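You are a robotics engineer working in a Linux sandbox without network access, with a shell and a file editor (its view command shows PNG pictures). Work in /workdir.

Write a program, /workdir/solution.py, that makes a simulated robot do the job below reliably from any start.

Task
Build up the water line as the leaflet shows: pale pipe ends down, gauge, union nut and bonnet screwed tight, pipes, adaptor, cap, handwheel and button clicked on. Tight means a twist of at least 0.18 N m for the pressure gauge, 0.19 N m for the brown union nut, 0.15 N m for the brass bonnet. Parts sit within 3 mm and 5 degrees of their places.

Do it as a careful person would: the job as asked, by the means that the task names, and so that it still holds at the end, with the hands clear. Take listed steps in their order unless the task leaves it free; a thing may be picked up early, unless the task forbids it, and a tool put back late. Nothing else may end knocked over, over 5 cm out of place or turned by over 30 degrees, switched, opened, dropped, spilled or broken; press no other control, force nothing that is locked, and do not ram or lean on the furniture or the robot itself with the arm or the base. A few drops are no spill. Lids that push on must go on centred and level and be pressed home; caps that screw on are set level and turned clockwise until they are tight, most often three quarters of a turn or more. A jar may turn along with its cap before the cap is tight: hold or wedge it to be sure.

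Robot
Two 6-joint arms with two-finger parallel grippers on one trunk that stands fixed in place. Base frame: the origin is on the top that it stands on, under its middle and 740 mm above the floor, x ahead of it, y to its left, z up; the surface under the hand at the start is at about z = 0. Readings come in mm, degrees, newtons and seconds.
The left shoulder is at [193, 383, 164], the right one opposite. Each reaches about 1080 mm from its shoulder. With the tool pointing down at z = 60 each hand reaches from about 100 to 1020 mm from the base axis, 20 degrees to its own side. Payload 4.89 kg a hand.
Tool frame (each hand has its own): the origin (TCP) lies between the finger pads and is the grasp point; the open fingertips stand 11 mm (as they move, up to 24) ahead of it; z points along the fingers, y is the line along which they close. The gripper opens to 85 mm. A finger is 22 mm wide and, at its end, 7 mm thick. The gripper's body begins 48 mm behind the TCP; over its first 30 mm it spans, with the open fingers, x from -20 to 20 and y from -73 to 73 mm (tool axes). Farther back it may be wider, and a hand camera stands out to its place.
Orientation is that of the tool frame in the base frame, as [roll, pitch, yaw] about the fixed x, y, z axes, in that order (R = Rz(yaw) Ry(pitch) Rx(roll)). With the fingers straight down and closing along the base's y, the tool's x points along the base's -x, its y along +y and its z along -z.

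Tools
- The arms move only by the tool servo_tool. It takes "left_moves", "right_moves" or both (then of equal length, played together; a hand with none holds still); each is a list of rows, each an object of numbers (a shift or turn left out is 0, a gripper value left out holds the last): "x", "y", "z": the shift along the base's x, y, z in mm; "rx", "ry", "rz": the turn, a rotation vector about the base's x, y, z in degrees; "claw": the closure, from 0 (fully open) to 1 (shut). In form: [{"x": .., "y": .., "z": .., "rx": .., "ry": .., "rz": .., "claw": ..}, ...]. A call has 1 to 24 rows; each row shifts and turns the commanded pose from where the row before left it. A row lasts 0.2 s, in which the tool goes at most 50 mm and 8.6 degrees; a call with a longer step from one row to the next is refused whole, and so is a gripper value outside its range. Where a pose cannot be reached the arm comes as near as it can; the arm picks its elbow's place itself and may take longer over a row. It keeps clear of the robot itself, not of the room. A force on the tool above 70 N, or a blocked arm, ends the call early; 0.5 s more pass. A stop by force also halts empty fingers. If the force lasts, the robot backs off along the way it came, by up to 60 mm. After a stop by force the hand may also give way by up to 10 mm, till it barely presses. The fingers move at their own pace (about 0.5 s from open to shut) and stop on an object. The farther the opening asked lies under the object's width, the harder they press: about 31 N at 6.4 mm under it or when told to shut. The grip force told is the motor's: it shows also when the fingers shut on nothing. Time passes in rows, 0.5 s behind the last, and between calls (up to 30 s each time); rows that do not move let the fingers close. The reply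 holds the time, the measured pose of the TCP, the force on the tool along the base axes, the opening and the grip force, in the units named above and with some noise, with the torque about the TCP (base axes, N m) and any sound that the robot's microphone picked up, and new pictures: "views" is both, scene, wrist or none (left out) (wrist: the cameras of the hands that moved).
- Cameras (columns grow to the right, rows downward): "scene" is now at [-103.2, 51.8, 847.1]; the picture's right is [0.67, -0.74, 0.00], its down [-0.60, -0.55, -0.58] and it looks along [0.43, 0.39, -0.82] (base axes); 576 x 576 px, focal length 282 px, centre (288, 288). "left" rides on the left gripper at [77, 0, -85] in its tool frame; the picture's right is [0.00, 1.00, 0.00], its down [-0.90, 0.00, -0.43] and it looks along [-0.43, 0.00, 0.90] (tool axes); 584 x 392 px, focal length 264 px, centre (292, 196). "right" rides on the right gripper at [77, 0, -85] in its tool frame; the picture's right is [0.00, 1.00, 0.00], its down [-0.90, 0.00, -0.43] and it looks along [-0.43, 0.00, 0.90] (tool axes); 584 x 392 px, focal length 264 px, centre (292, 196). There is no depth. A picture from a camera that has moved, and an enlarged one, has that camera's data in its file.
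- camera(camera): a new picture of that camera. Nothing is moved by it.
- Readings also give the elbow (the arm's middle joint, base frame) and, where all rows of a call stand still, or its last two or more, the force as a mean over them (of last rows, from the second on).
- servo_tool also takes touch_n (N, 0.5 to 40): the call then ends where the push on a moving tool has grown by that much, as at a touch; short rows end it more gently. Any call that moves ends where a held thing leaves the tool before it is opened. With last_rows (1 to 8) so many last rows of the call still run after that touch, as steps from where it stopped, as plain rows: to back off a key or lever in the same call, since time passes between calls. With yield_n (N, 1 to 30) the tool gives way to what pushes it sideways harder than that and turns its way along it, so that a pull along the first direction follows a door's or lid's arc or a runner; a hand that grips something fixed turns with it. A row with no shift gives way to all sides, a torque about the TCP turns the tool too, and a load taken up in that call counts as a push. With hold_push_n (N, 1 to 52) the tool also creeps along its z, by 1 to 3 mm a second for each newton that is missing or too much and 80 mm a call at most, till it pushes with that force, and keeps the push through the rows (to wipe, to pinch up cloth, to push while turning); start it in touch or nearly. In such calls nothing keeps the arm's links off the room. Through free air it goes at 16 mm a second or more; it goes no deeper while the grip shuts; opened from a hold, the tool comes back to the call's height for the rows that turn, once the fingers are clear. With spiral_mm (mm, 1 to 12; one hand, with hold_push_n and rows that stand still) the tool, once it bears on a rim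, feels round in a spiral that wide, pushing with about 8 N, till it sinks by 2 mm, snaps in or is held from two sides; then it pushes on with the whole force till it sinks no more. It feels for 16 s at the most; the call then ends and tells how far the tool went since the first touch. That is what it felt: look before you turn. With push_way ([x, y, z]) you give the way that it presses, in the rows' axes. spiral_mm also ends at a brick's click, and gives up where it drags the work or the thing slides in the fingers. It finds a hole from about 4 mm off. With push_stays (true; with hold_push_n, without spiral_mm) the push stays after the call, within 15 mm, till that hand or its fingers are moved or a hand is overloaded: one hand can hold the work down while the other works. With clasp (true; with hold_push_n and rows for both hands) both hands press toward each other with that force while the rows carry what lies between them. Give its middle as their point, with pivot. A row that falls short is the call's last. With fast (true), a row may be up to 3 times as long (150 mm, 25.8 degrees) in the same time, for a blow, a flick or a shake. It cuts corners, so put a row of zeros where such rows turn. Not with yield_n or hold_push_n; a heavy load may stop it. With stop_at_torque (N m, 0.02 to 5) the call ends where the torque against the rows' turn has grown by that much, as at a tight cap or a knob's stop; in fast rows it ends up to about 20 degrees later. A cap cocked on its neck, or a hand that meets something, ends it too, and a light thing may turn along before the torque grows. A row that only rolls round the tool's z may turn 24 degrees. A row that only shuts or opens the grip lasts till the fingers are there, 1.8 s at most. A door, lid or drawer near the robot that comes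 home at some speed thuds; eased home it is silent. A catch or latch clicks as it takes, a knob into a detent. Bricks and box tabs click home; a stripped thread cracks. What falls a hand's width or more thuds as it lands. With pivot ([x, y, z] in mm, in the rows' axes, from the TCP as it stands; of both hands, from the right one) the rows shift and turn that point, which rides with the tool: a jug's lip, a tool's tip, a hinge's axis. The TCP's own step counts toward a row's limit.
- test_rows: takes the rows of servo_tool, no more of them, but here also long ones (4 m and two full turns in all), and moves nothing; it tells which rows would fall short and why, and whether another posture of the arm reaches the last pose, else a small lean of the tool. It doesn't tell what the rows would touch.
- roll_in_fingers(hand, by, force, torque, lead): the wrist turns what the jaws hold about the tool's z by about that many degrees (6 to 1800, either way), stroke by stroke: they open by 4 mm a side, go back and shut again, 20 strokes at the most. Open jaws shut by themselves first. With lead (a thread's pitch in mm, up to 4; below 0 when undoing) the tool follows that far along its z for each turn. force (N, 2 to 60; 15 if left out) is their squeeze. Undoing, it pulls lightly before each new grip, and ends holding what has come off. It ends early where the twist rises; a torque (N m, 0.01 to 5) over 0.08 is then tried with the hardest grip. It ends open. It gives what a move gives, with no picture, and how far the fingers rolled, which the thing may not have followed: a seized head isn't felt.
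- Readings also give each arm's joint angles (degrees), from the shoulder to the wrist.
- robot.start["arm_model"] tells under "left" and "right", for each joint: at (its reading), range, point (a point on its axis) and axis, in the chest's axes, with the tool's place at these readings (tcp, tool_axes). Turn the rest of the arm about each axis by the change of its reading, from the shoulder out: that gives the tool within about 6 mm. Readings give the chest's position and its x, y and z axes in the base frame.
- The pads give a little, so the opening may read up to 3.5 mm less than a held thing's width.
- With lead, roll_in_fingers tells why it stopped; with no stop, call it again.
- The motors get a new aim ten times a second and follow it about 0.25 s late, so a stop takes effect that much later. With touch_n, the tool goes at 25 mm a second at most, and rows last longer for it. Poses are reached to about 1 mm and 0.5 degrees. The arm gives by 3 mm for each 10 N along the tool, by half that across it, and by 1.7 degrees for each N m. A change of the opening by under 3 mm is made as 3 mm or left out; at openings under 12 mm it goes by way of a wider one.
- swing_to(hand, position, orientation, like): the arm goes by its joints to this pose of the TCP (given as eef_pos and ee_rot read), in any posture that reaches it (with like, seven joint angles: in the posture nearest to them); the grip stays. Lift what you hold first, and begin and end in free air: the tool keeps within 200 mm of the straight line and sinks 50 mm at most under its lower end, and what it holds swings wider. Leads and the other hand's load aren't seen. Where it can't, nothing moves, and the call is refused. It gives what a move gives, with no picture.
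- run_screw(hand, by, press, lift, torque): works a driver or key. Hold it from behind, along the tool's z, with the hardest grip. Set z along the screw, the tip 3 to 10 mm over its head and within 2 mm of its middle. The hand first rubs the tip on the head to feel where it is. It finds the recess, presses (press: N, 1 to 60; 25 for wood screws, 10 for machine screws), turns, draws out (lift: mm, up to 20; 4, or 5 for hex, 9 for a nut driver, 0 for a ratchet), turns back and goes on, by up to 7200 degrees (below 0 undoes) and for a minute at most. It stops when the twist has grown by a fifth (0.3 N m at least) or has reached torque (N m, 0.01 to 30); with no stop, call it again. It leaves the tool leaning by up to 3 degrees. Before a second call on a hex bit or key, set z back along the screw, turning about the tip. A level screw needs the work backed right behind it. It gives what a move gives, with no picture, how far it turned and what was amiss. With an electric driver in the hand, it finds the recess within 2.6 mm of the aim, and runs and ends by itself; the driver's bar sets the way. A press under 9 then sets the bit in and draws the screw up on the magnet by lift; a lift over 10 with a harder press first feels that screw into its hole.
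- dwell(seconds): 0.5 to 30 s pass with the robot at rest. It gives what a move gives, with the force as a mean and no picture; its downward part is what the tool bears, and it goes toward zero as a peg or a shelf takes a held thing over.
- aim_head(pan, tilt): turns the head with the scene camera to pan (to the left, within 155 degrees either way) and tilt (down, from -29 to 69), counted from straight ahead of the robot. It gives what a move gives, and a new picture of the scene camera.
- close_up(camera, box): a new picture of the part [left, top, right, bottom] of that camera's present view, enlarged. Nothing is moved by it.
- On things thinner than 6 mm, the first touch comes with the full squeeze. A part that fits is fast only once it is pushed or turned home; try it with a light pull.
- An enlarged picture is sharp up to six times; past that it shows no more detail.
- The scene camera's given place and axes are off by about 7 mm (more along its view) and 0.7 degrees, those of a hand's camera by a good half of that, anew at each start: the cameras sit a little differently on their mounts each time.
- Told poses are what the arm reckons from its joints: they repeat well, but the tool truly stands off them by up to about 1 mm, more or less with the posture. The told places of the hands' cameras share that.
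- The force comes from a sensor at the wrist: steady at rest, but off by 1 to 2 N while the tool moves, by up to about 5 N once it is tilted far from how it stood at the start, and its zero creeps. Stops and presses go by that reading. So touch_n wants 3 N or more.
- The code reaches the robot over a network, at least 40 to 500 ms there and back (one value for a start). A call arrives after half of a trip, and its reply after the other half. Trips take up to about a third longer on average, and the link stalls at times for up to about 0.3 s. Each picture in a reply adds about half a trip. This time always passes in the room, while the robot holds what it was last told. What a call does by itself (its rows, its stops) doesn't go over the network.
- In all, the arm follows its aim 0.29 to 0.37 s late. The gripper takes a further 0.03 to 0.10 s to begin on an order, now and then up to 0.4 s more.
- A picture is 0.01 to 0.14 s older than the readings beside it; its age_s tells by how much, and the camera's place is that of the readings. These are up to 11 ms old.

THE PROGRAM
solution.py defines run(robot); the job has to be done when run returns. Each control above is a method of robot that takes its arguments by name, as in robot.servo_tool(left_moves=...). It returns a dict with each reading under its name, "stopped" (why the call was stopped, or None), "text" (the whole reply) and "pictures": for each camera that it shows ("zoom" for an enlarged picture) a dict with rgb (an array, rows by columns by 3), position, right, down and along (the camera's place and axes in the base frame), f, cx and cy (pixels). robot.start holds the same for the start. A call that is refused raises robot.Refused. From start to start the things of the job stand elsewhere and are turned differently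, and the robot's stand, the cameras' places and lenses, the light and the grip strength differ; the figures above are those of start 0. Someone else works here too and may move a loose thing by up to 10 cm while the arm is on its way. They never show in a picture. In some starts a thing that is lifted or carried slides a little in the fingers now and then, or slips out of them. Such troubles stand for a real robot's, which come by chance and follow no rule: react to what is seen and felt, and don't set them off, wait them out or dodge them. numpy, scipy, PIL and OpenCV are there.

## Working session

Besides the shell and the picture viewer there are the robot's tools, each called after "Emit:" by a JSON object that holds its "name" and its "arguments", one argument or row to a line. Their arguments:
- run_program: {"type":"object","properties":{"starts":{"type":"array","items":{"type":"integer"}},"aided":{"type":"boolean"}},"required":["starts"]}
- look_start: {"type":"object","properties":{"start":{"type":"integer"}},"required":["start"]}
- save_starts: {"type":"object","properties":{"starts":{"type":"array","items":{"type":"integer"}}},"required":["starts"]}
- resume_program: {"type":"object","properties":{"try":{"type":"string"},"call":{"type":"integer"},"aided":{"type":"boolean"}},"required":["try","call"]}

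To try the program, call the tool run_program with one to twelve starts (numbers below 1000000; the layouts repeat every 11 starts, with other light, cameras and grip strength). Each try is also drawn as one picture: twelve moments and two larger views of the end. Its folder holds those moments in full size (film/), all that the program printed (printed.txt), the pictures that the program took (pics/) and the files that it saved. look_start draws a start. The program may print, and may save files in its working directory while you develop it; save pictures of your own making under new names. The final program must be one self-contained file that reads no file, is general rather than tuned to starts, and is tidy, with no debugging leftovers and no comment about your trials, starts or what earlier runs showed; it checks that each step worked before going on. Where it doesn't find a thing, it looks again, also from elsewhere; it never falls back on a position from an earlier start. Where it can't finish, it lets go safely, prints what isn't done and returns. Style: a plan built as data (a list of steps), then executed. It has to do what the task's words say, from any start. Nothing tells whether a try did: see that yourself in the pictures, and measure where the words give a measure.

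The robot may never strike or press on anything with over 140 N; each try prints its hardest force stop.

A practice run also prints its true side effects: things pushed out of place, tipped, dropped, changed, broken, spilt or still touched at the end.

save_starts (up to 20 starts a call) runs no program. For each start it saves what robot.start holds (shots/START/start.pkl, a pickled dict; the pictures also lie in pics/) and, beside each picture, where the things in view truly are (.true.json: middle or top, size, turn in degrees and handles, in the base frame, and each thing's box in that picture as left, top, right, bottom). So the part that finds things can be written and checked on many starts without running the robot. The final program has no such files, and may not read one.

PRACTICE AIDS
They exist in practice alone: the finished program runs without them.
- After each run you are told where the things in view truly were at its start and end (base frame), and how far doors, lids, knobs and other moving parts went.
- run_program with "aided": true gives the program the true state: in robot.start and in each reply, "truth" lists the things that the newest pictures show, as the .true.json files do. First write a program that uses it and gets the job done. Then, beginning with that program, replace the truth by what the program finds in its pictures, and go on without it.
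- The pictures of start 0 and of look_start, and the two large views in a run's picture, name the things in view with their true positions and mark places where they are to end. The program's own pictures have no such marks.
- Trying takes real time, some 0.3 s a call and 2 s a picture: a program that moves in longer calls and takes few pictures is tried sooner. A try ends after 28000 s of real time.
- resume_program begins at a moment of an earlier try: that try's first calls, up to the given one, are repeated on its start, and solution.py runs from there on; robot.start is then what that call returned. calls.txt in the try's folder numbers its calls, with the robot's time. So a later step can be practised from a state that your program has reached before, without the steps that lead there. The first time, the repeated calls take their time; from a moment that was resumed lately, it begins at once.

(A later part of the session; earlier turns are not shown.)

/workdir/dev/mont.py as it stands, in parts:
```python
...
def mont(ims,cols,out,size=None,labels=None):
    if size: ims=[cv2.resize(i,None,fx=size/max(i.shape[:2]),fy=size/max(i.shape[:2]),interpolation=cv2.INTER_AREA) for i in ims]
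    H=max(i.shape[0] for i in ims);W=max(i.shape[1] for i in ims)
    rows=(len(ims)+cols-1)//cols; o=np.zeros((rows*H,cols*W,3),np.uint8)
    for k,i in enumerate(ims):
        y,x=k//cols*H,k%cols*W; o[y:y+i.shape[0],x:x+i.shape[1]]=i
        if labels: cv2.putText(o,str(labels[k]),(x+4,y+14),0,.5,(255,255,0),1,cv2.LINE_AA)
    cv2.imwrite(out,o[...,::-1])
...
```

```bash
cd /workdir && cat src/60_plan.py src/65_grip.py src/70_hand.py src/80_carry.py
```

```text
# ---------------------------------------------------------------- keeping clear

class Bench:
    """What stands on the bench: a height map of the fixed things, and the poses of the parts."""

    CELL = 2.0
    SIZE = (480, 1100)
    ORIGIN = np.array([-150.0, -1100.0])
    TALLEST = 280

    def __init__(self):
        self.level = 0.0
        self.manifold = None
        self.others = np.full(self.SIZE, self.TALLEST, np.int16)      # heights of all that is no part of the job
        self.places = {}
        self.fitted = []

    @cached_property
    def cells(self):
        """The middle of each cell."""
        return (lattice(*map(np.arange, self.SIZE)).reshape(*self.SIZE, 2) + 0.5) * self.CELL + self.ORIGIN

    def index(self, points):
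        cells = np.clip((points[..., :2] - self.ORIGIN) / self.CELL, 0, np.array(self.SIZE) - 1).astype(int)
        return cells[..., 0], cells[..., 1]

    def port(self, port):
        return self.manifold @ pose((0, port.offset, 0))

    def heights(self, without=()):
        heights = self.others.copy()
        solids = [apply(frame, part.skin) for part, frame in self.places.items() if part not in without]
        if self.manifold is not None:
            solids += [apply(self.port(port), lattice([0], [0], [port.RIM]) + disc(port.outer)) for port in PORTS]
            solids += [apply(self.manifold, lattice(np.arange(-w, w + 1), np.arange(-l, l + 1), [h]))
                       for w, l, h in (BOARD, RUN)]
        for points in solids:
            np.maximum.at(heights, self.index(points), np.rint(points[:, 2] - self.level).astype(np.int16))
        return heights


def disc(radius):
    points = lattice(*[np.arange(-radius, radius + 1)] * 2, [0])
    return points[norm(points) <= radius]


class Planner:
    """Tells which postures are clear of the bench's things and of the robot itself, and finds ways between them."""

    WIDEST = 44
    OVERHEAD = (700, 570)      # the room that is farther ahead and higher than this is not seen, and not entered
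    EFFORT = np.array([1.5, 1.5, 1.0, 0.8, 0.8, 0.5])

    def __init__(self, arm, bench, without=()):
        self.arm, self.bench = arm, bench
        grown = [bench.heights(without)]
        for count in range(self.WIDEST):
            form = cv2.MORPH_CROSS if count % 2 else cv2.MORPH_RECT
            grown.append(cv2.dilate(grown[-1], cv2.getStructuringElement(form, (3, 3))))
        self.grown = np.stack(grown)

    def top(self, points, radius):
        """The greatest height within a radius of each point."""
        steps = np.minimum(np.rint(np.asarray(radius) / self.bench.CELL), self.WIDEST).astype(int)
        return self.grown[(steps, *self.bench.index(points))] + self.bench.level

    def _balls_clear(self, centres, radii):
        above = [centres[..., 2] - depth * radii > self.top(centres, width * radii)
                 for width, depth in ((0.5, 1), (0.85, 0.87), (1, 0.53))]
        return np.all(above + [norm(np.maximum(self.OVERHEAD - centres[..., ::2], 0)) > radii], (0, 2))

    def clear(self, joints, opening, margin, load=None, under=0.7):
        """Which rows of joint values keep this margin; fingers and load keep only 'under' to what lies below."""
        result = np.isfinite(joints[:, 0])
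        result[result] = self.arm.self_gap(joints[result], opening) > min(margin, 6) - 4
        if result.any():
            frames, hand = self.arm.tool(joints[result]), hand_balls(opening)
            tips = pad_points(opening) if load is None else np.r_[pad_points(opening), load]
            placed = np.r_[tips, hand[:, :3]] @ frames[:, :3, :3].transpose(0, 2, 1) + frames[:, None, :3, 3]
            tips, centres = placed[:, :len(tips)], placed[:, len(tips):]
            result[result] = (tips[..., 2] - under > self.top(tips, margin)).all(1) \
                & self._balls_clear(centres, hand[:, 3] + margin) \
                & self._balls_clear(self.arm.link_balls(joints[result]), np.array(Arm.LINK + margin))
        return result

    def in_sight(self, eyes, joints, target, nearest):
        """Which camera places see a target past the things farther than 'nearest' from it, and past the arm."""
        line = target + np.linspace(0, 1, 40)[:, None] * (eyes[:, None] - target)
        hidden = (line[..., 2] < self.top(line, 6)) & (norm((line - target)[..., :2]) > nearest)
        return ~(hidden | self.arm.covers(joints, line)).any(1)

    def rate(self, stops, opening, start=None):
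        """The cost of each series of tool poses (first axis: the series): infinite unless all of it is clear."""
        count, length = stops.shape[:2]
        joints = self.arm.joints(stops.reshape(-1, 4, 4)).reshape(count, length, 6)
        passing = np.abs(np.diff(joints, axis=1)).max((1, 2), initial=0) < 60
        cost = np.full(count, np.inf)
        for margin, price in ((2, 60), (4, 25), (8, 8), (14, 0)):
            for stop in range(length):
                passing[passing] = self.clear(joints[passing, stop], opening, margin)
            cost[passing] = price
        cost += np.maximum(0, np.abs(joints[..., 4] - 90).max(1) - 45)
        if start is not None:
            cost += 0.03 * np.abs(joints[:, -1] - start) @ self.EFFORT
        return np.nan_to_num(cost, nan=np.inf, posinf=np.inf)

    def between(self, start, end):
        """Joint values along the direct way, close enough to be checked and to be sent as rows."""
        tcp = self.arm.tool(np.linspace(start, end, 5))[:, :3, 3]
        count = max(np.abs(end - start).max() / 3, norm(np.diff(tcp, axis=0)).sum() / 12)
        return np.linspace(start, end, int(count) + 2)[1:]

    def way(self, start, goal, opening, load=None):
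        """Joint values along a clear way, or None. It leads by way of raised and halfway poses where it has to."""
        ends = self.arm.tool(np.array([start, goal]))
        stops = [pose((0, 0, rise)) @ end for end in ends for rise in (30, 70, 120, 190)]
        stops += [end @ along(-back) for end in ends for back in (50, 110)]
        nodes = np.r_[[start, goal], self.arm.joints(stops)]
        random = np.random.default_rng(0)
        for margin, extra in ((16, 6), (8, 20), (4, 40), (2, 60)):
            blend = start + random.uniform(0, 1, (extra, 1)) * (goal - start)
            frames = self.arm.tool(blend)
            frames[:, :3, 3] += random.uniform([-40, -90, 20], [160, 90, 220], (extra, 3))
            nodes = np.r_[nodes, self.arm.joints(frames)]
            nodes = nodes[np.isfinite(nodes[:, 0])]
            way = self._search(nodes, opening, load, margin)
            if way is not None:
                return way
        return None

    def _search(self, nodes, opening, load, margin):
        """The cheapest chain of direct ways from the first node to the second."""
        tcp = self.arm.tool(nodes)[:, :3, 3]
        usable = self.clear(nodes, opening, margin, load, margin)
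        usable[1] = True
        lengths = norm((nodes[:, None] - nodes) * self.EFFORT) + 0.2 * norm(tcp[:, None] - tcp)
        queue, reached = [(0.0, 0.0, 0, 0)], {}
        while queue:
            _, cost, node, parent = heapq.heappop(queue)
            if node in reached:
                continue
            piece = self.between(nodes[parent], nodes[node]) if node else np.empty((0, 6))
            if node and not self._piece_clear(piece, tcp[:2], opening, load, margin):
                continue
            reached[node] = np.r_[reached.get(parent, piece), piece]
            if node == 1:
                return reached[node]
            for other in np.flatnonzero(usable):
                total = cost + lengths[node, other] + 3
                heapq.heappush(queue, (total + lengths[other, 1], total, other, node))
        return None

    def _piece_clear(self, piece, ends, opening, load, margin):
        """The margin holds along the way; close to the two ends, which are given, a small one does."""
        tight = piece[~self.clear(piece, opening, margin, load, margin)]
        near = norm(self.arm.tool(tight)[:, None, :3, 3] - ends).min(1) < 45
        return near.all() and self.clear(tight, opening, 1.5, load).all()


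# ---------------------------------------------------------------- grips

PLAY = 12           # how much wider than a part the jaws open
STEEPEST = 66       # the greatest slant of the tool


@dataclass(frozen=True, eq=False)
class Grip:
    frame: np.ndarray      # the tool's pose in the part's frame
    width: float
    cost: float = 0.0


def fitting_grip(part):
    """The grip from straight above, in which a part is fitted."""
    width = part.bands[0][2]
    return Grip(along(part.tips + fingertips(width)) @ FINGERS_DOWN, width)


@cache
def slanted_grips(part):
    """The sound ways to hold a part across its axis, at any slant to it; long contact near its middle is best."""
    grips, skin = [], part.shape.skin(3)
    for rank, (low, high, width) in enumerate(part.bands):
        tip = fingertips(width)
        line = lattice([0], [0], np.arange(low, high + 0.1, 0.5))
        stations = np.r_[low - 6, np.linspace(low, high, min(7, int((high - low) / 4) + 2)), high + 3, high + 6]
        for angle, station, depth in lattice(np.arange(-180, 180, 7.5), stations, [2, 5, 9, 14]):
            frame = along(station) @ FINGERS_DOWN @ pitch(angle) @ along(depth - tip)
            contact, body = apply(invert(frame), line), apply(invert(frame), skin)
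            held = line[(np.abs(contact[:, 0]) < 9.5) & (contact[:, 2] < tip - 2) & (contact[:, 2] > tip - 30), 2]
            in_the_way = (np.abs(body[:, 1]) > width / 2 + 0.6) & (np.abs(body[:, 0]) < 12.5) & (body[:, 2] < tip + 1)
            if len(held) < min(10, len(line) - 2) or in_the_way.any() or body[:, 2].min() < -42:
                continue
            overhang = abs(np.clip(part.shape.weight, held[0], held[-1]) - part.shape.weight)
            grips.append(Grip(frame, width, 1.5 * max(0, 18 - np.ptp(held)) + overhang + 30 / depth + 8 * rank))
    return sorted(grips, key=lambda grip: grip.cost)


def above_bench(tool, grip):
    """Whether the hand, in this pose and grip, keeps off a bare top at height zero."""
    return slant(tool) < STEEPEST and lowest_of_hand(tool, grip.width) > 3


@cache
def standing(part, rest):
    """How a part that rests at this lean is stood up with one grip, or None.

    Gives the least lean at which it can be let go and falls upright, and a grip in the frame of Shape.resting.
    """
    shape = part.shape
    resting = shape.resting((0, 0), 0, rest)
    grips = [Grip(spin(turn) @ grip.frame, grip.width, grip.cost) for grip in slanted_grips(part) for turn in (0, 180)]
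    grips = [grip for grip in grips if above_bench(resting @ grip.frame, grip)]
    for release in range(0, int(np.argmax(shape.settles > 0)) - 10, 15):
        released = shape.resting((0, 0), 0, release)
        sound = [grip for grip in grips if above_bench(released @ grip.frame, grip)]
        if sound:
            return release, min(sound, key=lambda grip: grip.cost + 0.3 * slant(resting @ grip.frame))
    return None


# ---------------------------------------------------------------- the hand

def stitch(upper, lower):
    """One picture of two, with their exposures evened out along the seam."""
    gain = np.median((upper[-1] + 1.0) / (lower[0] + 1.0)) ** 0.5
    return np.vstack([upper / gain, lower * gain]).astype(np.float32)


class Hand:
    """Moves one hand and takes its pictures."""

    def __init__(self, robot, side):
        self.robot, self.side = robot, side
        self.arm = Arm(side, robot.start)
        self.reading = robot.start
        self.aim = self.pose        # the commanded pose, which the hand stands off while it presses
        self.mount = np.eye(4)      # how the camera truly sits, from where it is told to
        self.first = self._view(robot.start["pictures"][side])

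    def read(self, name):
        return np.array(self.reading[f"{self.side}_{name}"], float)

    @property
    def pose(self):
        turn = Rotation.from_euler("xyz", self.read("ee_rot"), degrees=True)
        return pose(self.read("eef_pos"), turn.as_rotvec(degrees=True))

    @property
    def joints(self):
        return np.delete(self.read("joint angles"), 2)

    @property
    def opening(self):
        return float(self.read("width"))

    def servo(self, rows, **options):
        """Sends rows (shift and turn) and tells whether the call was stopped early."""
        moves = [row if isinstance(row, dict) else dict(zip(("x", "y", "z", "rx", "ry", "rz"), map(float, row)))
                 for row in rows]
        self.reading = self.robot.servo_tool(**{f"{self.side}_moves": moves}, **options)
        stopped, short = self.reading["stopped"] or "", "out of reach" in self.reading["text"]
        if stopped or short or "hold_push_n" in options:
            self.aim = self.pose
        else:
            for row in rows:
                if not isinstance(row, dict):
                    self.aim = pose(self.aim[:3, 3] + row[:3], row[3:]) @ pose(-self.aim[:3, 3]) @ self.aim
        if short or (stopped and "asked" not in stopped and "spiral_mm" not in options):
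            raise Trouble(stopped or "the arm fell short of its way")
        return bool(stopped)

    def follow(self, frames, step=45.0, rest=0, **options):
        """Goes through these poses, at most 'step' a row, and rests for some rows; tells whether it was stopped."""
        rows, last = [], self.aim
        for frame in frames:
            change = difference(last, frame)
            count = int(max(norm(change[:3]) / step, norm(change[3:]) / 8.4)) + 1
            rows += [change / count] * count
            last = frame
        rows += [np.zeros(6)] * rest
        return any(self.servo(rows[first:first + 24], **options) for first in range(0, len(rows), 24))

    def travel(self, way, step=45.0):
        """Follows a planned way, with as few rows as keep to it."""
        frames, kept, last = self.arm.tool(way), [], self.aim
        for frame, following in zip(frames, frames[1:]):
            change = difference(last, following)
            if norm(change[:3]) > step or norm(change[3:]) > 8.3:
                kept.append(frame)
                last = frame
        self.follow(kept + [frames[-1]], step, rest=2)
        miss = difference(self.pose, frames[-1])
        self.aim = self.pose
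        if norm(miss[:3]) > 6 or norm(miss[3:]) > 3:
            raise Trouble("the arm fell short of its way")

    def settle(self, frame, step=45.0):
        """Goes to a pose in free air; the next move starts from where the hand truly came to rest."""
        self.follow([frame], step, rest=1)
        self.aim = self.pose
        if norm(difference(self.aim, frame)[:3]) > 4:
            raise Trouble("the arm fell short of its pose")

    def grip(self, opening):
        self.servo([{"claw": float(np.clip(1 - opening / 85, 0, 1))}])

    def lens(self, tool):
        """The camera with the tool in this pose."""
        first = self.first
        return Lens(tool @ invert(first.tool) @ first.told @ self.mount, first.focal, first.centre, first.size)

    def facing(self, eye, target, heading):
        """The tool's pose that turns the camera from a place toward a target, with the fingers to this heading."""
        ahead = unit(np.subtract(target, eye))
        right = unit(np.cross(spin(heading)[:3, 0], ahead))
        camera = pose(eye)
        camera[:3, :3] = np.column_stack([right, np.cross(ahead, right), ahead])
        return camera @ invert(self.lens(np.eye(4)).frame)

    def panorama(self):
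        """The whole view at twice the sharpness, from four enlarged quarters."""
        width, height = self.first.size // 2
        tiles = [[self._zoom([x, y, x + width, y + height]) for x in (0, width)] for y in (0, height)]
        rows = [stitch(*(tile["rgb"].swapaxes(0, 1) for tile in row)).swapaxes(0, 1) for row in tiles]
        return self._view({**tiles[0][0], "rgb": stitch(*rows)})

    def look(self, target=None, radius=None):
        """A picture: the whole view, or enlarged to hold a ball about a target."""
        if target is None:
            return self._view(self.robot.camera(camera=self.side)["pictures"][self.side])
        whole = self.lens(self.pose)
        ray = unit(target - whole.eye) @ whole.frame[:3, 2]
        half = np.clip(radius * whole.scale(target) / ray / whole.size[1], 1 / 12, 1 / 2) * whole.size
        centre = np.clip(whole.project(target), half, whole.size - half)
        return self._view(self._zoom(np.r_[centre - half, centre + half]))

    def _zoom(self, box):
        return self.robot.close_up(camera=self.side, box=np.rint(box).astype(int).tolist())["pictures"]["zoom"]

    def _view(self, picture):
        return View(picture, self.mount, self.pose, self.opening)


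# ---------------------------------------------------------------- taking and carrying

class Porter:
    """Takes parts off the bench, carries them and stands them up."""

    def __init__(self, scout):
        self.scout, self.hand, self.bench = scout, scout.hand, scout.bench
        self.part = self.grip = self.held = None      # what is in the fingers, and its pose in the tool frame

    def takes(self, part, grips):
        """The clear ways to take a part where it rests, cheapest first: (cost, grip, turn about the part's axis)."""
        frame, planner = self.bench.places[part], Planner(self.hand.arm, self.bench, [part])
        turns = np.arange(0, 360, 15 if abs(frame[2, 2]) > 0.99 else 180)
        turned = frame @ np.array([spin(turn) for turn in turns])
        backs = np.array([along(-back) for back in (0, 15, 40, 75)])
        found = []
        for width in {grip.width for grip in grips}:
            options = [(grip, turn, tool) for grip in grips if grip.width == width
                       for turn, tool in zip(turns, turned @ grip.frame) if slant(tool) < STEEPEST]
            if options:
                tools = np.array([tool for _, _, tool in options])[:, None]
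                stops = np.concatenate([along(12) @ tools, tools @ backs], 1)
                costs = planner.rate(stops, width + PLAY, self.hand.joints)
                found += [(cost + grip.cost, grip, turn) for cost, (grip, turn, _) in zip(costs, options)]
        return sorted((take for take in found if np.isfinite(take[0])), key=lambda take: take[0])

    def take(self, part, grip, turn):
        """Looks at the part from close by, grips it, lifts it and measures how it sits in the fingers."""
        hand, places = self.hand, self.bench.places
        hand.grip(grip.width + PLAY)
        self.scout.go(places[part] @ spin(turn) @ grip.frame @ along(-75))
        places[part] = self.scout.on_bench(part)
        tool = places[part] @ spin(turn) @ grip.frame
        hand.settle(tool @ along(-22))
        if hand.follow([tool], 4, rest=1, touch_n=8):
            raise Trouble(f"the fingers met something at the {part.name}")
        hand.grip(grip.width - part.squeeze)
        self.part, self.grip, self.held = part, grip, invert(hand.pose) @ places.pop(part) @ spin(turn)
        hand.settle(along(8) @ tool, 4)

    def carry(self, targets, rises):
        """Brings the part over the best of these poses of it; the hand must be clear at each rise over that pose."""
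        planner = Planner(self.hand.arm, self.bench)
        stops = np.array([along(rise) for rise in rises]) @ (targets @ invert(self.held))[:, None]
        costs = planner.rate(stops, self.grip.width + PLAY, self.hand.joints)
        if not np.isfinite(costs.min()):
            raise Trouble(f"there is no room for the hand with the {self.part.name}")
        self.scout.go(stops[costs.argmin(), -1], apply(self.held, self.part.shape.skin(6)))
        self.held = self.scout.in_hand(self.part, self.held)
        return targets[costs.argmin()]

    def let_go(self):
        """Opens the fingers and draws them back."""
        self.bench.places[self.part] = self.hand.pose @ self.held
        self.hand.grip(self.grip.width + PLAY)
        self.part = None
        self.hand.follow([self.hand.aim @ along(-50)], 12, rest=1)

    def free_spots(self, part):
        """Some places near the part, apart from each other, with room around them and in easy reach."""
        planner = Planner(self.hand.arm, self.bench, [part])
        spots = self.bench.cells[::5, ::5].reshape(-1, 2)
        offset = spots - self.hand.arm.shoulder[:2]
        spots = spots[(norm(offset) > 280) & (norm(offset) < 520) & (offset[:, 0] > 120)]
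        room = sum(planner.top(spots, radius) < self.bench.level + 3 for radius in (40, 50, 60, 72))
        cost = np.where(room > 0, norm(spots - self.bench.places[part][:2, 3]) - 50 * room, np.inf)
        chosen = []
        while len(chosen) < 6 and np.isfinite(cost.min()):
            chosen.append(spots[cost.argmin()])
            cost[norm(spots - chosen[-1]) < 70] = np.inf
        return chosen

    def plan_standing(self, part):
        """A grip, and poses on free spots to which it brings the part: upright, or else a step on the way there."""
        shape, now = part.shape, part.shape.settles[round(lean(self.bench.places[part]))]
        takes, spots = self.takes(part, slanted_grips(part)), self.free_spots(part)
        sites = np.array([pose((*spot, self.bench.level)) @ spin(heading)
                          for spot in spots for heading in range(0, 360, 30)]).reshape(-1, 4, 4)
        planner = Planner(self.hand.arm, self.bench, [part])

        def rate(tools, grip):
            stops = np.stack([tools, tools @ along(-35), tools @ along(-75), along(30) @ tools], 1)
            return planner.rate(stops, grip.width + PLAY)

        options = [(standing(part, now)[0], None)] if standing(part, now) else []
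        options += [(rest, standing(part, rest)[1]) for rest in shape.rests if 0 < rest <= now and standing(part, rest)]
        for leaning, later in options + [(now, None)]:
            resting, plans = shape.resting((0, 0), 0, leaning), []
            onward = rate(sites @ resting @ later.frame, later) if later else 0
            fitting = ((cost, grip, turn, resting @ spin(side)) for cost, grip, turn in takes
                       for side in ((0, 180) if leaning else (0,))
                       if above_bench(resting @ spin(side) @ grip.frame, grip))
            for cost, grip, turn, placed in islice(fitting, 25):
                costs = rate(sites @ placed @ grip.frame, grip) + onward
                if np.isfinite(costs).any():
                    plans.append((cost + costs.min(), grip, turn, sites[costs < costs.min() + 30] @ placed))
            if plans:
                return min(plans, key=lambda plan: plan[0])[1:]
        raise Trouble(f"the {part.name} can't be gripped where it lies")

    def stand_up(self, part):
        grip, turn, targets = self.plan_standing(part)
        self.take(part, grip, turn)
        target = self.carry(targets, (1, 30))
        self.hand.settle(along(4) @ target @ invert(self.held), 15)
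        self.hand.follow([along(-3) @ target @ invert(self.held)], 0.8, touch_n=3)
        self.let_go()
```

```bash
cd /workdir && cat dev/x0.py dev/s1.py dev/show.py dev/build.sh dev/mont.py
```

```text
import pickle, time
np.set_printoptions(suppress=True)
SHOTS=[]
def keep(tag,view,**k):
    SHOTS.append(dict(tag=tag,rgb=view.rgb,told=view.told,frame=view.frame,focal=view.focal,centre=view.centre,tool=view.tool,opening=view.opening,**k))
class Log:
    def __init__(s,r): s.r=r; s.start=r.start; s.f=open('log.txt','w')
    def __getattr__(s,n):
        def call(**k):
            r=getattr(s.r,n)(**k)
            if n=='servo_tool':
                side='left' if 'left_moves' in k else 'right'; rows=k[side+'_moves']
                tot=[round(sum(w.get(a,0) for w in rows),1) for a in ('x','y','z','rx','ry','rz')]
                ex=[l for l in r['text'].split('\n') if not l.startswith(('left_','right_','chest','clock','left joints','right joints','head'))]
                print(r['clock'],len(rows),tot,rows[0].get('claw',''),{a:b for a,b in k.items() if 'moves' not in a},'->',r[side+'_eef_pos'],r[side+'_ft_force'],r[side+'_width'],r[side+'_joint angles'],ex,file=s.f,flush=True)
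            return r
        return call
class X:
    "experiment helper: truth for coarse places"
    def __init__(s,robot,state=None):
        robot=s.robot=Log(robot); now=robot.start
        if state: robot.start=pickle.load(open('/workdir/shots/5/start.pkl','rb'))
        s.hand=h=Hand(robot,'left'); s.arm=h.arm; s.bench=b=Bench(h.arm); h.reading=now; h.aim=h.pose
        b.manifold=pose((340,424,0))
        c=b.cells
        for y0 in (435,-280,1135):
            m=(abs(c[...,1]-y0)<215)&(c[...,0]>518)&(c[...,0]<720); b.others[m]=np.minimum(270,(c[...,0][m]-515)*2)
        for x,y,a,bb,hh in [(300,825,24,32,67),(440,-5,27,27,16),(355,-5,27,27,16),(230,820,10,10,15),(230,890,15,25,41),(260,15,11,11,25)]:
            b.others[(abs(c[...,0]-x)<a)&(abs(c[...,1]-y)<bb)]=hh
        s.p=Porter(s); s.n=0
        if state: s.load(state)
        else:
            Hand(robot,'right').follow([pose((400,-420,350))@FINGERS_DOWN])
            D=[(STRAINER,475,490),(GASKET,403,503),(TAIL,344,634),(JUMPER,407,274),(DOME,219,141),(LONG_PIPE,298,744,-101),(ADAPTOR,465,640,-95),(BONNET,518,125,-43),(NUT,263,529),(GAUGE,152,650),(SHORT_PIPE,467,354,27),(HANDWHEEL,271,381),(CAP,232,636),(BUTTON,293,160)]
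            for p,x,y,*a in D: b.places[p]=p.shape.resting((x,y-1),a[0] if a else 0,90 if a else 0)
            s.calibrate()
    def truth(s,part):
        for t in s.robot.camera(camera='left')['truth']:
            if t['name']==part.name: return t
    def go(s,frame,load=None):
        p=Planner(s.arm,s.bench); q=s.arm.joints([frame])[0]; s.n+=1
        w=p.way(s.hand.joints,q,s.hand.opening,load)
        if w is None: raise Trouble('no way')
        try: s.hand.travel(w,45 if load is None else 30)
        except Trouble as e: print(e,difference(s.hand.pose,frame).round(1),q.round(),s.hand.reading['text']); raise
    def view_pose(s,target,yaw,slant,dist,off=0):
        a=np.radians(25.4+off); v=np.array([-np.sin(a),0,np.cos(a)])
        return pose(target)@spin(yaw)@FINGERS_DOWN@pitch(25.4+off-slant)@pose(-CAMERA-dist*v)
    def calibrate(s):
        b=s.bench; views=[]
        for yaw,slant,dist,off in [(0,10,260,-10),(90,40,200,0),(150,10,230,0),(-90,40,200,0),(-150,20,200,-5),(0,5,170,0)]:
            f=s.view_pose(apply(b.manifold,[0,0,70]),yaw,slant,dist,off)
            try: s.go(f)
            except Trouble as e: print('skip',yaw,e); continue
            views+=[(p,s.hand.look(apply(b.port(p),[0,0,70]),34)) for p in PORTS]
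        m0=b.manifold; x=np.zeros(10)
        def put(x):
            for p,v in views: v.frame=v.told@pose(x[:3],x[3:6])
            b.manifold=m0@pose(x[6:9],(0,0,x[9]))
        for search,dist in [(10,1.5),(4,1.5),(0,1),(0,.6),(0,.6)]:
            put(x); M=[]
            for p,v in views:
                pts,d=visible_edges(p,b.port(p),v)
                if len(pts)<20: continue
                F=locate(p,[v],b.port(p),[20,20,.1,0,0,0],[search,search,0,0,0,0],v.frame)[0] if search else b.port(p)
                M.append((p,v,pts,v.match(*placed(F,(pts,d)),dist)))
            def res(x):
                put(x); return np.concatenate([v.misfit(apply(b.port(p),pts),*m) for p,v,pts,m in M])
            r=least_squares(res,x,loss='soft_l1',f_scale=dist/3); x=r.x
        put(x); s.hand.mount=pose(x[:3],x[3:6]); b.level=b.manifold[2,3]; print('cal',x.round(2),np.median(abs(r.fun)).round(3))
    def on_bench(s,part):
        frame=s.bench.places[part]; sh=part.shape; c=apply(frame,sh.middle)
        t=s.truth(part)
        if t is None or norm(np.array(t['centre'][:2])-c[:2]-[0,1])>6 or abs(t['tilt']-lean(frame))>15:
            print('  MOVED',part.name,t and (t['centre'],t['tilt'],t['yaw']))
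            if t:
                hd=t['yaw']+(90 if part is BONNET else 0); old=np.degrees(np.arctan2(frame[1,2],frame[0,2]))
                hd=old
                s.bench.places[part]=sh.resting(np.array(t['centre'][:2])-[0,1],hd,sh.settles[int(t['tilt'])],s.bench.level)
            raise Trouble('moved')
        v=s.hand.look(c,sh.reach+8)
        hd=np.degrees(np.arctan2(frame[1,2],frame[0,2])) if lean(frame)>1 else np.degrees(np.arctan2(frame[1,0],frame[0,0]))
        k=8*(lean(frame)>1); f,sup=locate(sh,[v],frame,[5,5,0,0,0,k],[6,6,0,0,0,k])
        if sup<.6 and k: s.bench.places[part]=locate(sh,[v],frame,[5,5,0,0,0,90],[6,6,0,0,0,180],tolerance=1)[0]; raise Trouble('turned')
        keep('pre',v,part=part.name,fit=f); print(' measured',part.name,(apply(f,sh.middle)-c).round(2),round(sup,2)); return f
    def in_hand(s,part,held):
        h=s.hand; T=h.pose; sh=part.shape; v=h.look(apply(T@held,sh.middle),sh.reach+10)
        Q=np.diag([1,h.opening/36 if part is GASKET else 1,1,1]); held=pose((0,-apply(held,sh.middle)[1],0))@held
        f,sup=locate(sh,[v],T@Q@held,[.5,.4,3,.3,.7,.3],[6,1,14,0,25,0],T); keep('hand',v,part=part.name,fit=f)
        n=invert(T@Q)@f; print(' in hand',part.name,(n-held)[:3,3].round(2),np.degrees((n-held)[:3,2]).round(1),round(sup,2),'w',h.opening,h.read('grasp_force')); return held if s.blind else n
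    blind=False
    def say(s,tag):
        h=s.hand; r=h.reading; snd=[l for l in r['text'].split('\n') if not l.startswith(('left_','right_','chest','clock','left joints','stopped in','head'))]
        P=invert(s.bench.manifold)@(h.pose@s.p.held if s.p.part else h.pose)
        print('  ',tag,'t',r['clock'],'P',P[:3,3].round(1),'lean',round(lean(P),1),'F',h.read('ft_force'),'M',h.read('moment'),'w',h.opening,(r['stopped'] or '')[:s.long],snd)
    long=60
    def get(s,part):
        for k in range(5):
            try:
                t=s.p.takes(part,[fitting_grip(part)]) if lean(s.bench.places[part])<1 else []
                if t: s.p.take(part,*t[0][1:]); return
                s.p.stand_up(part); f=s.bench.places[part]; s.say('stood'); print('  stood lean',round(lean(f),1),f[:3,3].round(1)); s.bench.places[part]=part.shape.resting(apply(f,part.shape.middle),np.degrees(np.arctan2(f[1,2],f[0,2])),part.shape.settles[int(lean(f))],s.bench.level)
            except Trouble as e:
                print('TROUBLE',e)
                if part not in s.bench.places: raise
    def over(s,part,port,seat,top,off=(0,0)):
        s.get(part); T=s.bench.port(port)
        s.t=s.p.carry(np.array([T@spin(a) for a in range(0,360,15)]),(seat,top+60))
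        h=s.hand; part=s.p.part
        below=[(p.shape,s.bench.places[p]) for p in s.bench.fitted if norm(s.bench.places[p][:2,3]-T[:2,3])<5]+[(port.shape,T)]
        sh,F=max(below,key=lambda b:b[1][2,3]+b[0].height); F=T@along(F[2,3]-T[2,3]); v=h.look(apply(F,[0,0,sh.height]),26)
        f,sup=locate(sh,[v],F,[1,1,0,0,0,0],[3,3,0,0,0,0],others=[(part.shape,h.pose@s.p.held)]); d=f[:3,3]-F[:3,3]; print(' receiver',d.round(2),round(sup,2)); s.t=pose(d+[*off,0])@s.t
        keep('recv',v,fit=f,part=next((p.name for p in PARTS if p.shape is sh),''))
        h.settle(s.t@along(top+8)@invert(s.p.held),12); h.settle(s.t@along(top+2)@invert(s.p.held),2); s.say('over')
    def lower(s,bottom,touch=4,step=1):
        s.hand.follow([s.t@along(bottom)@invert(s.p.held)],step,touch_n=touch); s.say('lower')
    def spiral(s,mm=3,n=6):
        s.hand.servo([np.zeros(6)]*2,hold_push_n=n,spiral_mm=mm); s.say('spiral'); print(s.hand.reading['text'][:600])
    def push(s,forces):
        for n in forces:
            s.hand.follow([along(-n*.3-8)@s.hand.aim],1.2,touch_n=n); s.say(f'push {n}')
            if 'heard' in s.hand.reading['text']: break
    def release(s):
        part=s.p.part; s.p.let_go(); s.say('open'); b=s.bench; b.fitted.append(part); t=s.truth(part); b.places[part]=s.check(part,s.t@along(t['foot_top_z'][0]) if t else b.places[part]); s.save(part.name.split()[-1]+part.name[0])
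    def check(s,part,frame):
        h=s.hand; sh=part.shape; c=apply(frame,sh.middle); vs=[]
        for yaws,slant in (((0,30,-30,60,-60),30),((90,-90,120,-120,60,-60,0,30,-30),60)):
            for yaw in yaws:
                f=s.view_pose(c,yaw,slant,190); p=Planner(s.arm,s.bench); q=s.arm.joints([f])
                if p.clear(q,h.opening,10)[0] and p.in_sight(apply(f,CAMERA)[None],q,c,35)[0]: s.go(f); vs.append(h.look(c,sh.reach+12)); break
        oth=[(q.shape,s.bench.places[q]) for q in s.bench.fitted if q is not part]+[(p.shape,s.bench.port(p)) for p in PORTS]
        f,sup=locate(sh,vs,frame,[1,1,4,2,2,0],[2,2,6,0,0,0],others=oth)
        for v in vs: keep('check',v,part=part.name,fit=f)
        t=s.truth(part)
        print(' CHECK',part.name,apply(invert(s.bench.manifold),f[:3,3]).round(2),'lean',round(lean(f),1),round(sup,2),'truth',t and (t['centre'],t['foot_top_z'],t['tilt'],t['yaw']),'clock',h.reading['clock'])
        return f
    def save(s,name='state'):
        b=s.bench; pickle.dump(dict(mount=s.hand.mount,manifold=b.manifold,level=b.level,places={p.name:f for p,f in b.places.items()},fitted=[p.name for p in b.fitted],hold=s.p.part and (s.p.part.name,s.p.held),t=getattr(s,'t',None)),open(name+'.pkl','wb')); pickle.dump(SHOTS,open('shots.pkl','wb'))
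    def load(s,path):
        d=pickle.load(open(path,'rb')); b=s.bench; N={p.name:p for p in PARTS}
        s.hand.mount=d['mount']; b.manifold=d['manifold']; b.level=d['level']; b.places={N[k]:f for k,f in d['places'].items()}; b.fitted=[N[k] for k in d['fitted']]; s.t=d['t']
        if d['hold']: s.p.part=N[d['hold'][0]]; s.p.held=d['hold'][1]; s.p.grip=fitting_grip(s.p.part)
    def turn(s,angle,step=15,feed=0,say=True,**o):
        h=s.hand; c=s.t[:3,3]; n=int(round(abs(angle)/step)); rows=[]; last=h.aim
        for k in range(n):
            nxt=pose(c-[0,0,feed*step/360])@spin(np.sign(angle)*step)@pose(-c)@last; rows.append(difference(last,nxt)); last=nxt
        h.servo(rows,**o)
        if say: s.say(f'turn {angle}'); t=s.truth(s.p.part); print('      roll',h.joints[5],t and (t['yaw'],t['foot_top_z']))
    def screw(s,feed,goal=.4):
        h=s.hand; w=s.p.grip.width; c=s.t[:3,3]; p=Planner(s.arm,s.bench)
        A=np.arange(-240,241,15); q=s.arm.joints([pose(c)@spin(a)@pose(-c)@along(-3)@h.aim for a in A]); ok=p.clear(q,w+10,4)
        i=j=16
        while i>0 and ok[i-1] and abs(q[i-1,5]-q[i,5])<30: i-=1
        while j<32 and ok[j+1] and abs(q[j+1,5]-q[j,5])<30: j+=1
        lo,hi=A[i],A[j]; print('range',lo,hi); lo=max(lo,-90); hi=min(hi,lo+120); at=0; total=0
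        for k in range(16):
            if at>lo:
                r0=h.joints[5]; s.turn(lo-at,stop_at_torque=.1,feed=feed); at+=h.joints[5]-r0; total+=h.joints[5]-r0
                if h.reading['stopped']: break
                e=.7*np.linalg.solve(np.eye(2)-spin(h.joints[5]-r0)[:2,:2],.15*h.read('ft_force')[:2]); s.t=pose((*e,0))@s.t; print('      axis',e.round(2)); h.aim=h.pose
            h.grip(w+10); s.turn(round((hi-at)/15)*15,say=False); at=hi; h.grip(0)
        print('total',total)
        for k in range(20):
            s.turn(-3,3)
            if h.read('moment')[2]>goal: break
import pickle
SURVEY=[((-120,-380),(-80,-320),-35),((20,-150),(0,-130),-15),((20,150),(0,130),15),((-120,380),(-80,320),35),((290,280),(100,240),180),((290,0),(100,0),150),((290,-280),(100,-240),180)]
def dump(v,**k): return dict(rgb=np.clip(v.rgb+.5,0,255).astype(np.uint8),told=v.told,frame=v.frame,focal=v.focal,centre=v.centre,tool=v.tool,opening=v.opening,**k)
def run(robot):
    b=Bench(); H={s:Hand(robot,s) for s in('left','right')}; S=[]; T={}
    def go(h,f):
        w=Planner(h.arm,b).way(h.joints,h.arm.joints([f])[0],h.opening); h.travel(w)
    def shot(h,tag):
        S.append(dump(h.panorama(),tag=tag,side=h.side,joints=h.joints))
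        for t in robot.camera(camera=h.side)['truth']: T[t['name'],tuple(t['centre'])]=t
    for s,h in H.items():
        print(s,h.pose[:3,3].round())
        h.settle(along(350-h.pose[2,3])@h.pose); h.grip(14)
        c=h.arm.shoulder*[1,1,0]+[280,0,0]
        go(h,h.facing(c+[0,0,480],c,0)); shot(h,'over')
    y=np.mean([t['centre'][1] for t in T.values() if t['name'] in [p.name for p in PARTS]]); h=H['left' if y>0 else 'right']; print(y)
    L=min([t['centre'] for t in T.values() if t['name']=='leaflet'] or [[590,y]],key=lambda c:abs(c[1]-y)); m=np.array([L[0]-275,L[1] if abs(L[1]-y)<200 else y]); print('leaflet',L)
    for e,t,hd in SURVEY:
        F=[h.facing(np.r_[m+e,450],np.r_[m+t,0],hd+d) for d in(0,-15,15,-30,30,-45,45,-60,60)]
        c=Planner(h.arm,b).rate(np.array(F)[:,None],14,h.joints)+np.arange(9)*3
        try:
            if not np.isfinite(c.min()): raise Trouble('none')
            go(h,F[c.argmin()]); shot(h,'survey')
        except Exception as x: print('skip',e,repr(x))
    pickle.dump(dict(shots=S,truth=list(T.values()),start={k:v for k,v in robot.start.items() if k!='pictures'}),open('survey.pkl','wb'))
import sys,pickle
from lib import *
from mont import mont
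from draw import overlay
N={p.name:p for p in PARTS}
def view(d):
    v=View.__new__(View); v.rgb=d['rgb']; v.told=d['told']; v.tool=d['tool']; v.opening=d['opening']; v.widened={}
    Lens.__init__(v,d['frame'],d['focal'],d['centre'],np.array(d['rgb'].shape[1::-1])); return v
if __name__=='__main__':
    S=pickle.load(open(sys.argv[1],'rb')); S=[d for d in S if any(k in d['tag']+':'+d.get('part','') for k in sys.argv[2].split(','))]
    ov=len(sys.argv)<5
    ims=[(overlay(view(d),N[d['part']].shape,d['fit']) if ov and 'fit' in d else d['rgb']) for d in S]
    if len(sys.argv)>3 and sys.argv[3]!='-': ims=[i[:,60:-60] for i in ims]
    mont(ims,int(sys.argv[3]) if len(sys.argv)>3 and sys.argv[3]!='-' else 3,'/tmp/a.png',labels=[d['tag']+' '+d.get('part','') for d in S])
#!/bin/bash
cd /workdir; cat src/*.py "$@" > solution.py; python3 -c "import ast;ast.parse(open('solution.py').read())"; cat src/*.py > dev/lib.py
import sys,pickle,numpy as np,cv2
def mont(ims,cols,out,size=None,labels=None):
    if size: ims=[cv2.resize(i,None,fx=size/max(i.shape[:2]),fy=size/max(i.shape[:2]),interpolation=cv2.INTER_AREA) for i in ims]
    H=max(i.shape[0] for i in ims);W=max(i.shape[1] for i in ims)
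    rows=(len(ims)+cols-1)//cols; o=np.zeros((rows*H,cols*W,3),np.uint8)
    for k,i in enumerate(ims):
        y,x=k//cols*H,k%cols*W; o[y:y+i.shape[0],x:x+i.shape[1]]=i
        if labels: cv2.putText(o,str(labels[k]),(x+4,y+14),0,.5,(255,255,0),1,cv2.LINE_AA)
    cv2.imwrite(out,o[...,::-1])
if __name__=='__main__':
    s=pickle.load(open(sys.argv[1],'rb')); a,b=map(int,sys.argv[2].split(':')); s=s[a:b]
    mont([p['rgb'] for p in s],int(sys.argv[3]),'/tmp/a.png',int(sys.argv[4]) if len(sys.argv)>4 else None,[p['name'] for p in s])
```

```bash
cd /workdir/dev && cat > v1.py <<'E'
import sys,pickle,glob
from mont import mont
def load(n):
    return pickle.load(open(glob.glob(f'/workdir/runs/02[78]_start{n}/survey.pkl')[0],'rb'))
if __name__=='__main__':
    D=load(int(sys.argv[1]))
    mont([d['rgb'] for d in D['shots']],3,'/tmp/a.png',int(sys.argv[2]),[d['tag']+d['side'] for d in D['shots']])
    for t in D['truth']: print(t['name'],t['centre'],t.get('size'),t['tilt'],t['yaw'])
E
python3 v1.py 3 580 | cut -c1-110
```

```text
orange strainer washer [455.0, 592.0, 8.0] [19.0, 19.0, 16.0] 0 113.0
black union gasket [148.0, 701.0, 6.0] [36.0, 36.0, 11.0] 0 -169.0
brown union tail [259.0, 472.0, 18.0] [37.0, 37.0, 35.0] 0 -50.0
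brass jumper [429.0, 325.0, 15.0] [18.0, 18.0, 29.0] 0 18.0
chrome cover dome [363.0, 152.0, 12.0] [52.0, 52.0, 23.0] 0 156.0
long brown pipe [162.0, 565.0, 13.0] [25.0, 25.0, 85.0] 90 -80.0
blue adaptor [280.0, 622.0, 17.0] [34.0, 34.0, 43.0] 90 104.0
brass bonnet [241.0, 331.0, 13.0] [31.0, 27.0, 57.0] 90 24.0
brown union nut [420.0, 430.0, 12.0] [54.0, 54.0, 23.0] 0 -82.0
pressure gauge [335.0, 703.0, 23.0] [53.0, 53.0, 46.0] 0 38.0
short brown pipe [516.0, 672.0, 13.0] [25.0, 25.0, 52.0] 90 165.0
red handwheel [388.0, 244.0, 11.0] [47.0, 47.0, 22.0] 0 34.0
white test cap [396.0, 795.0, 13.0] [33.0, 33.0, 26.0] 0 -67.0
blue index button [141.0, 224.0, 7.0] [17.0, 17.0, 13.0] 0 -123.0
red cement tile [440.0, -5.0, 8.0] [50.0, 50.0, 16.0] 0 -85.0
blue cement tile [440.0, -90.0, 8.0] [50.0, 50.0, 16.0] 0 3.0
leaflet [614.0, 425.0, 133.0] [420.0, 193.0, 265.0] 0 -90.0
leaflet [614.0, -280.0, 133.0] [420.0, 193.0, 265.0] 0 -90.0
green cross spacer [260.0, 15.0, 13.0] [22.0, 22.0, 25.0] 0 -66.0
green cross spacer [260.0, -45.0, 13.0] [22.0, 22.0, 25.0] 0 -78.0
orange socket tester [300.0, 825.0, 35.0] [38.0, 22.0, 65.0] 0 -90.0
white dimmer knob [230.0, 820.0, 8.0] [20.0, 20.0, 15.0] 0 -90.0
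blue dimmer module [230.0, 890.0, 21.0] [47.0, 24.0, 41.0] 0 -85.0
```

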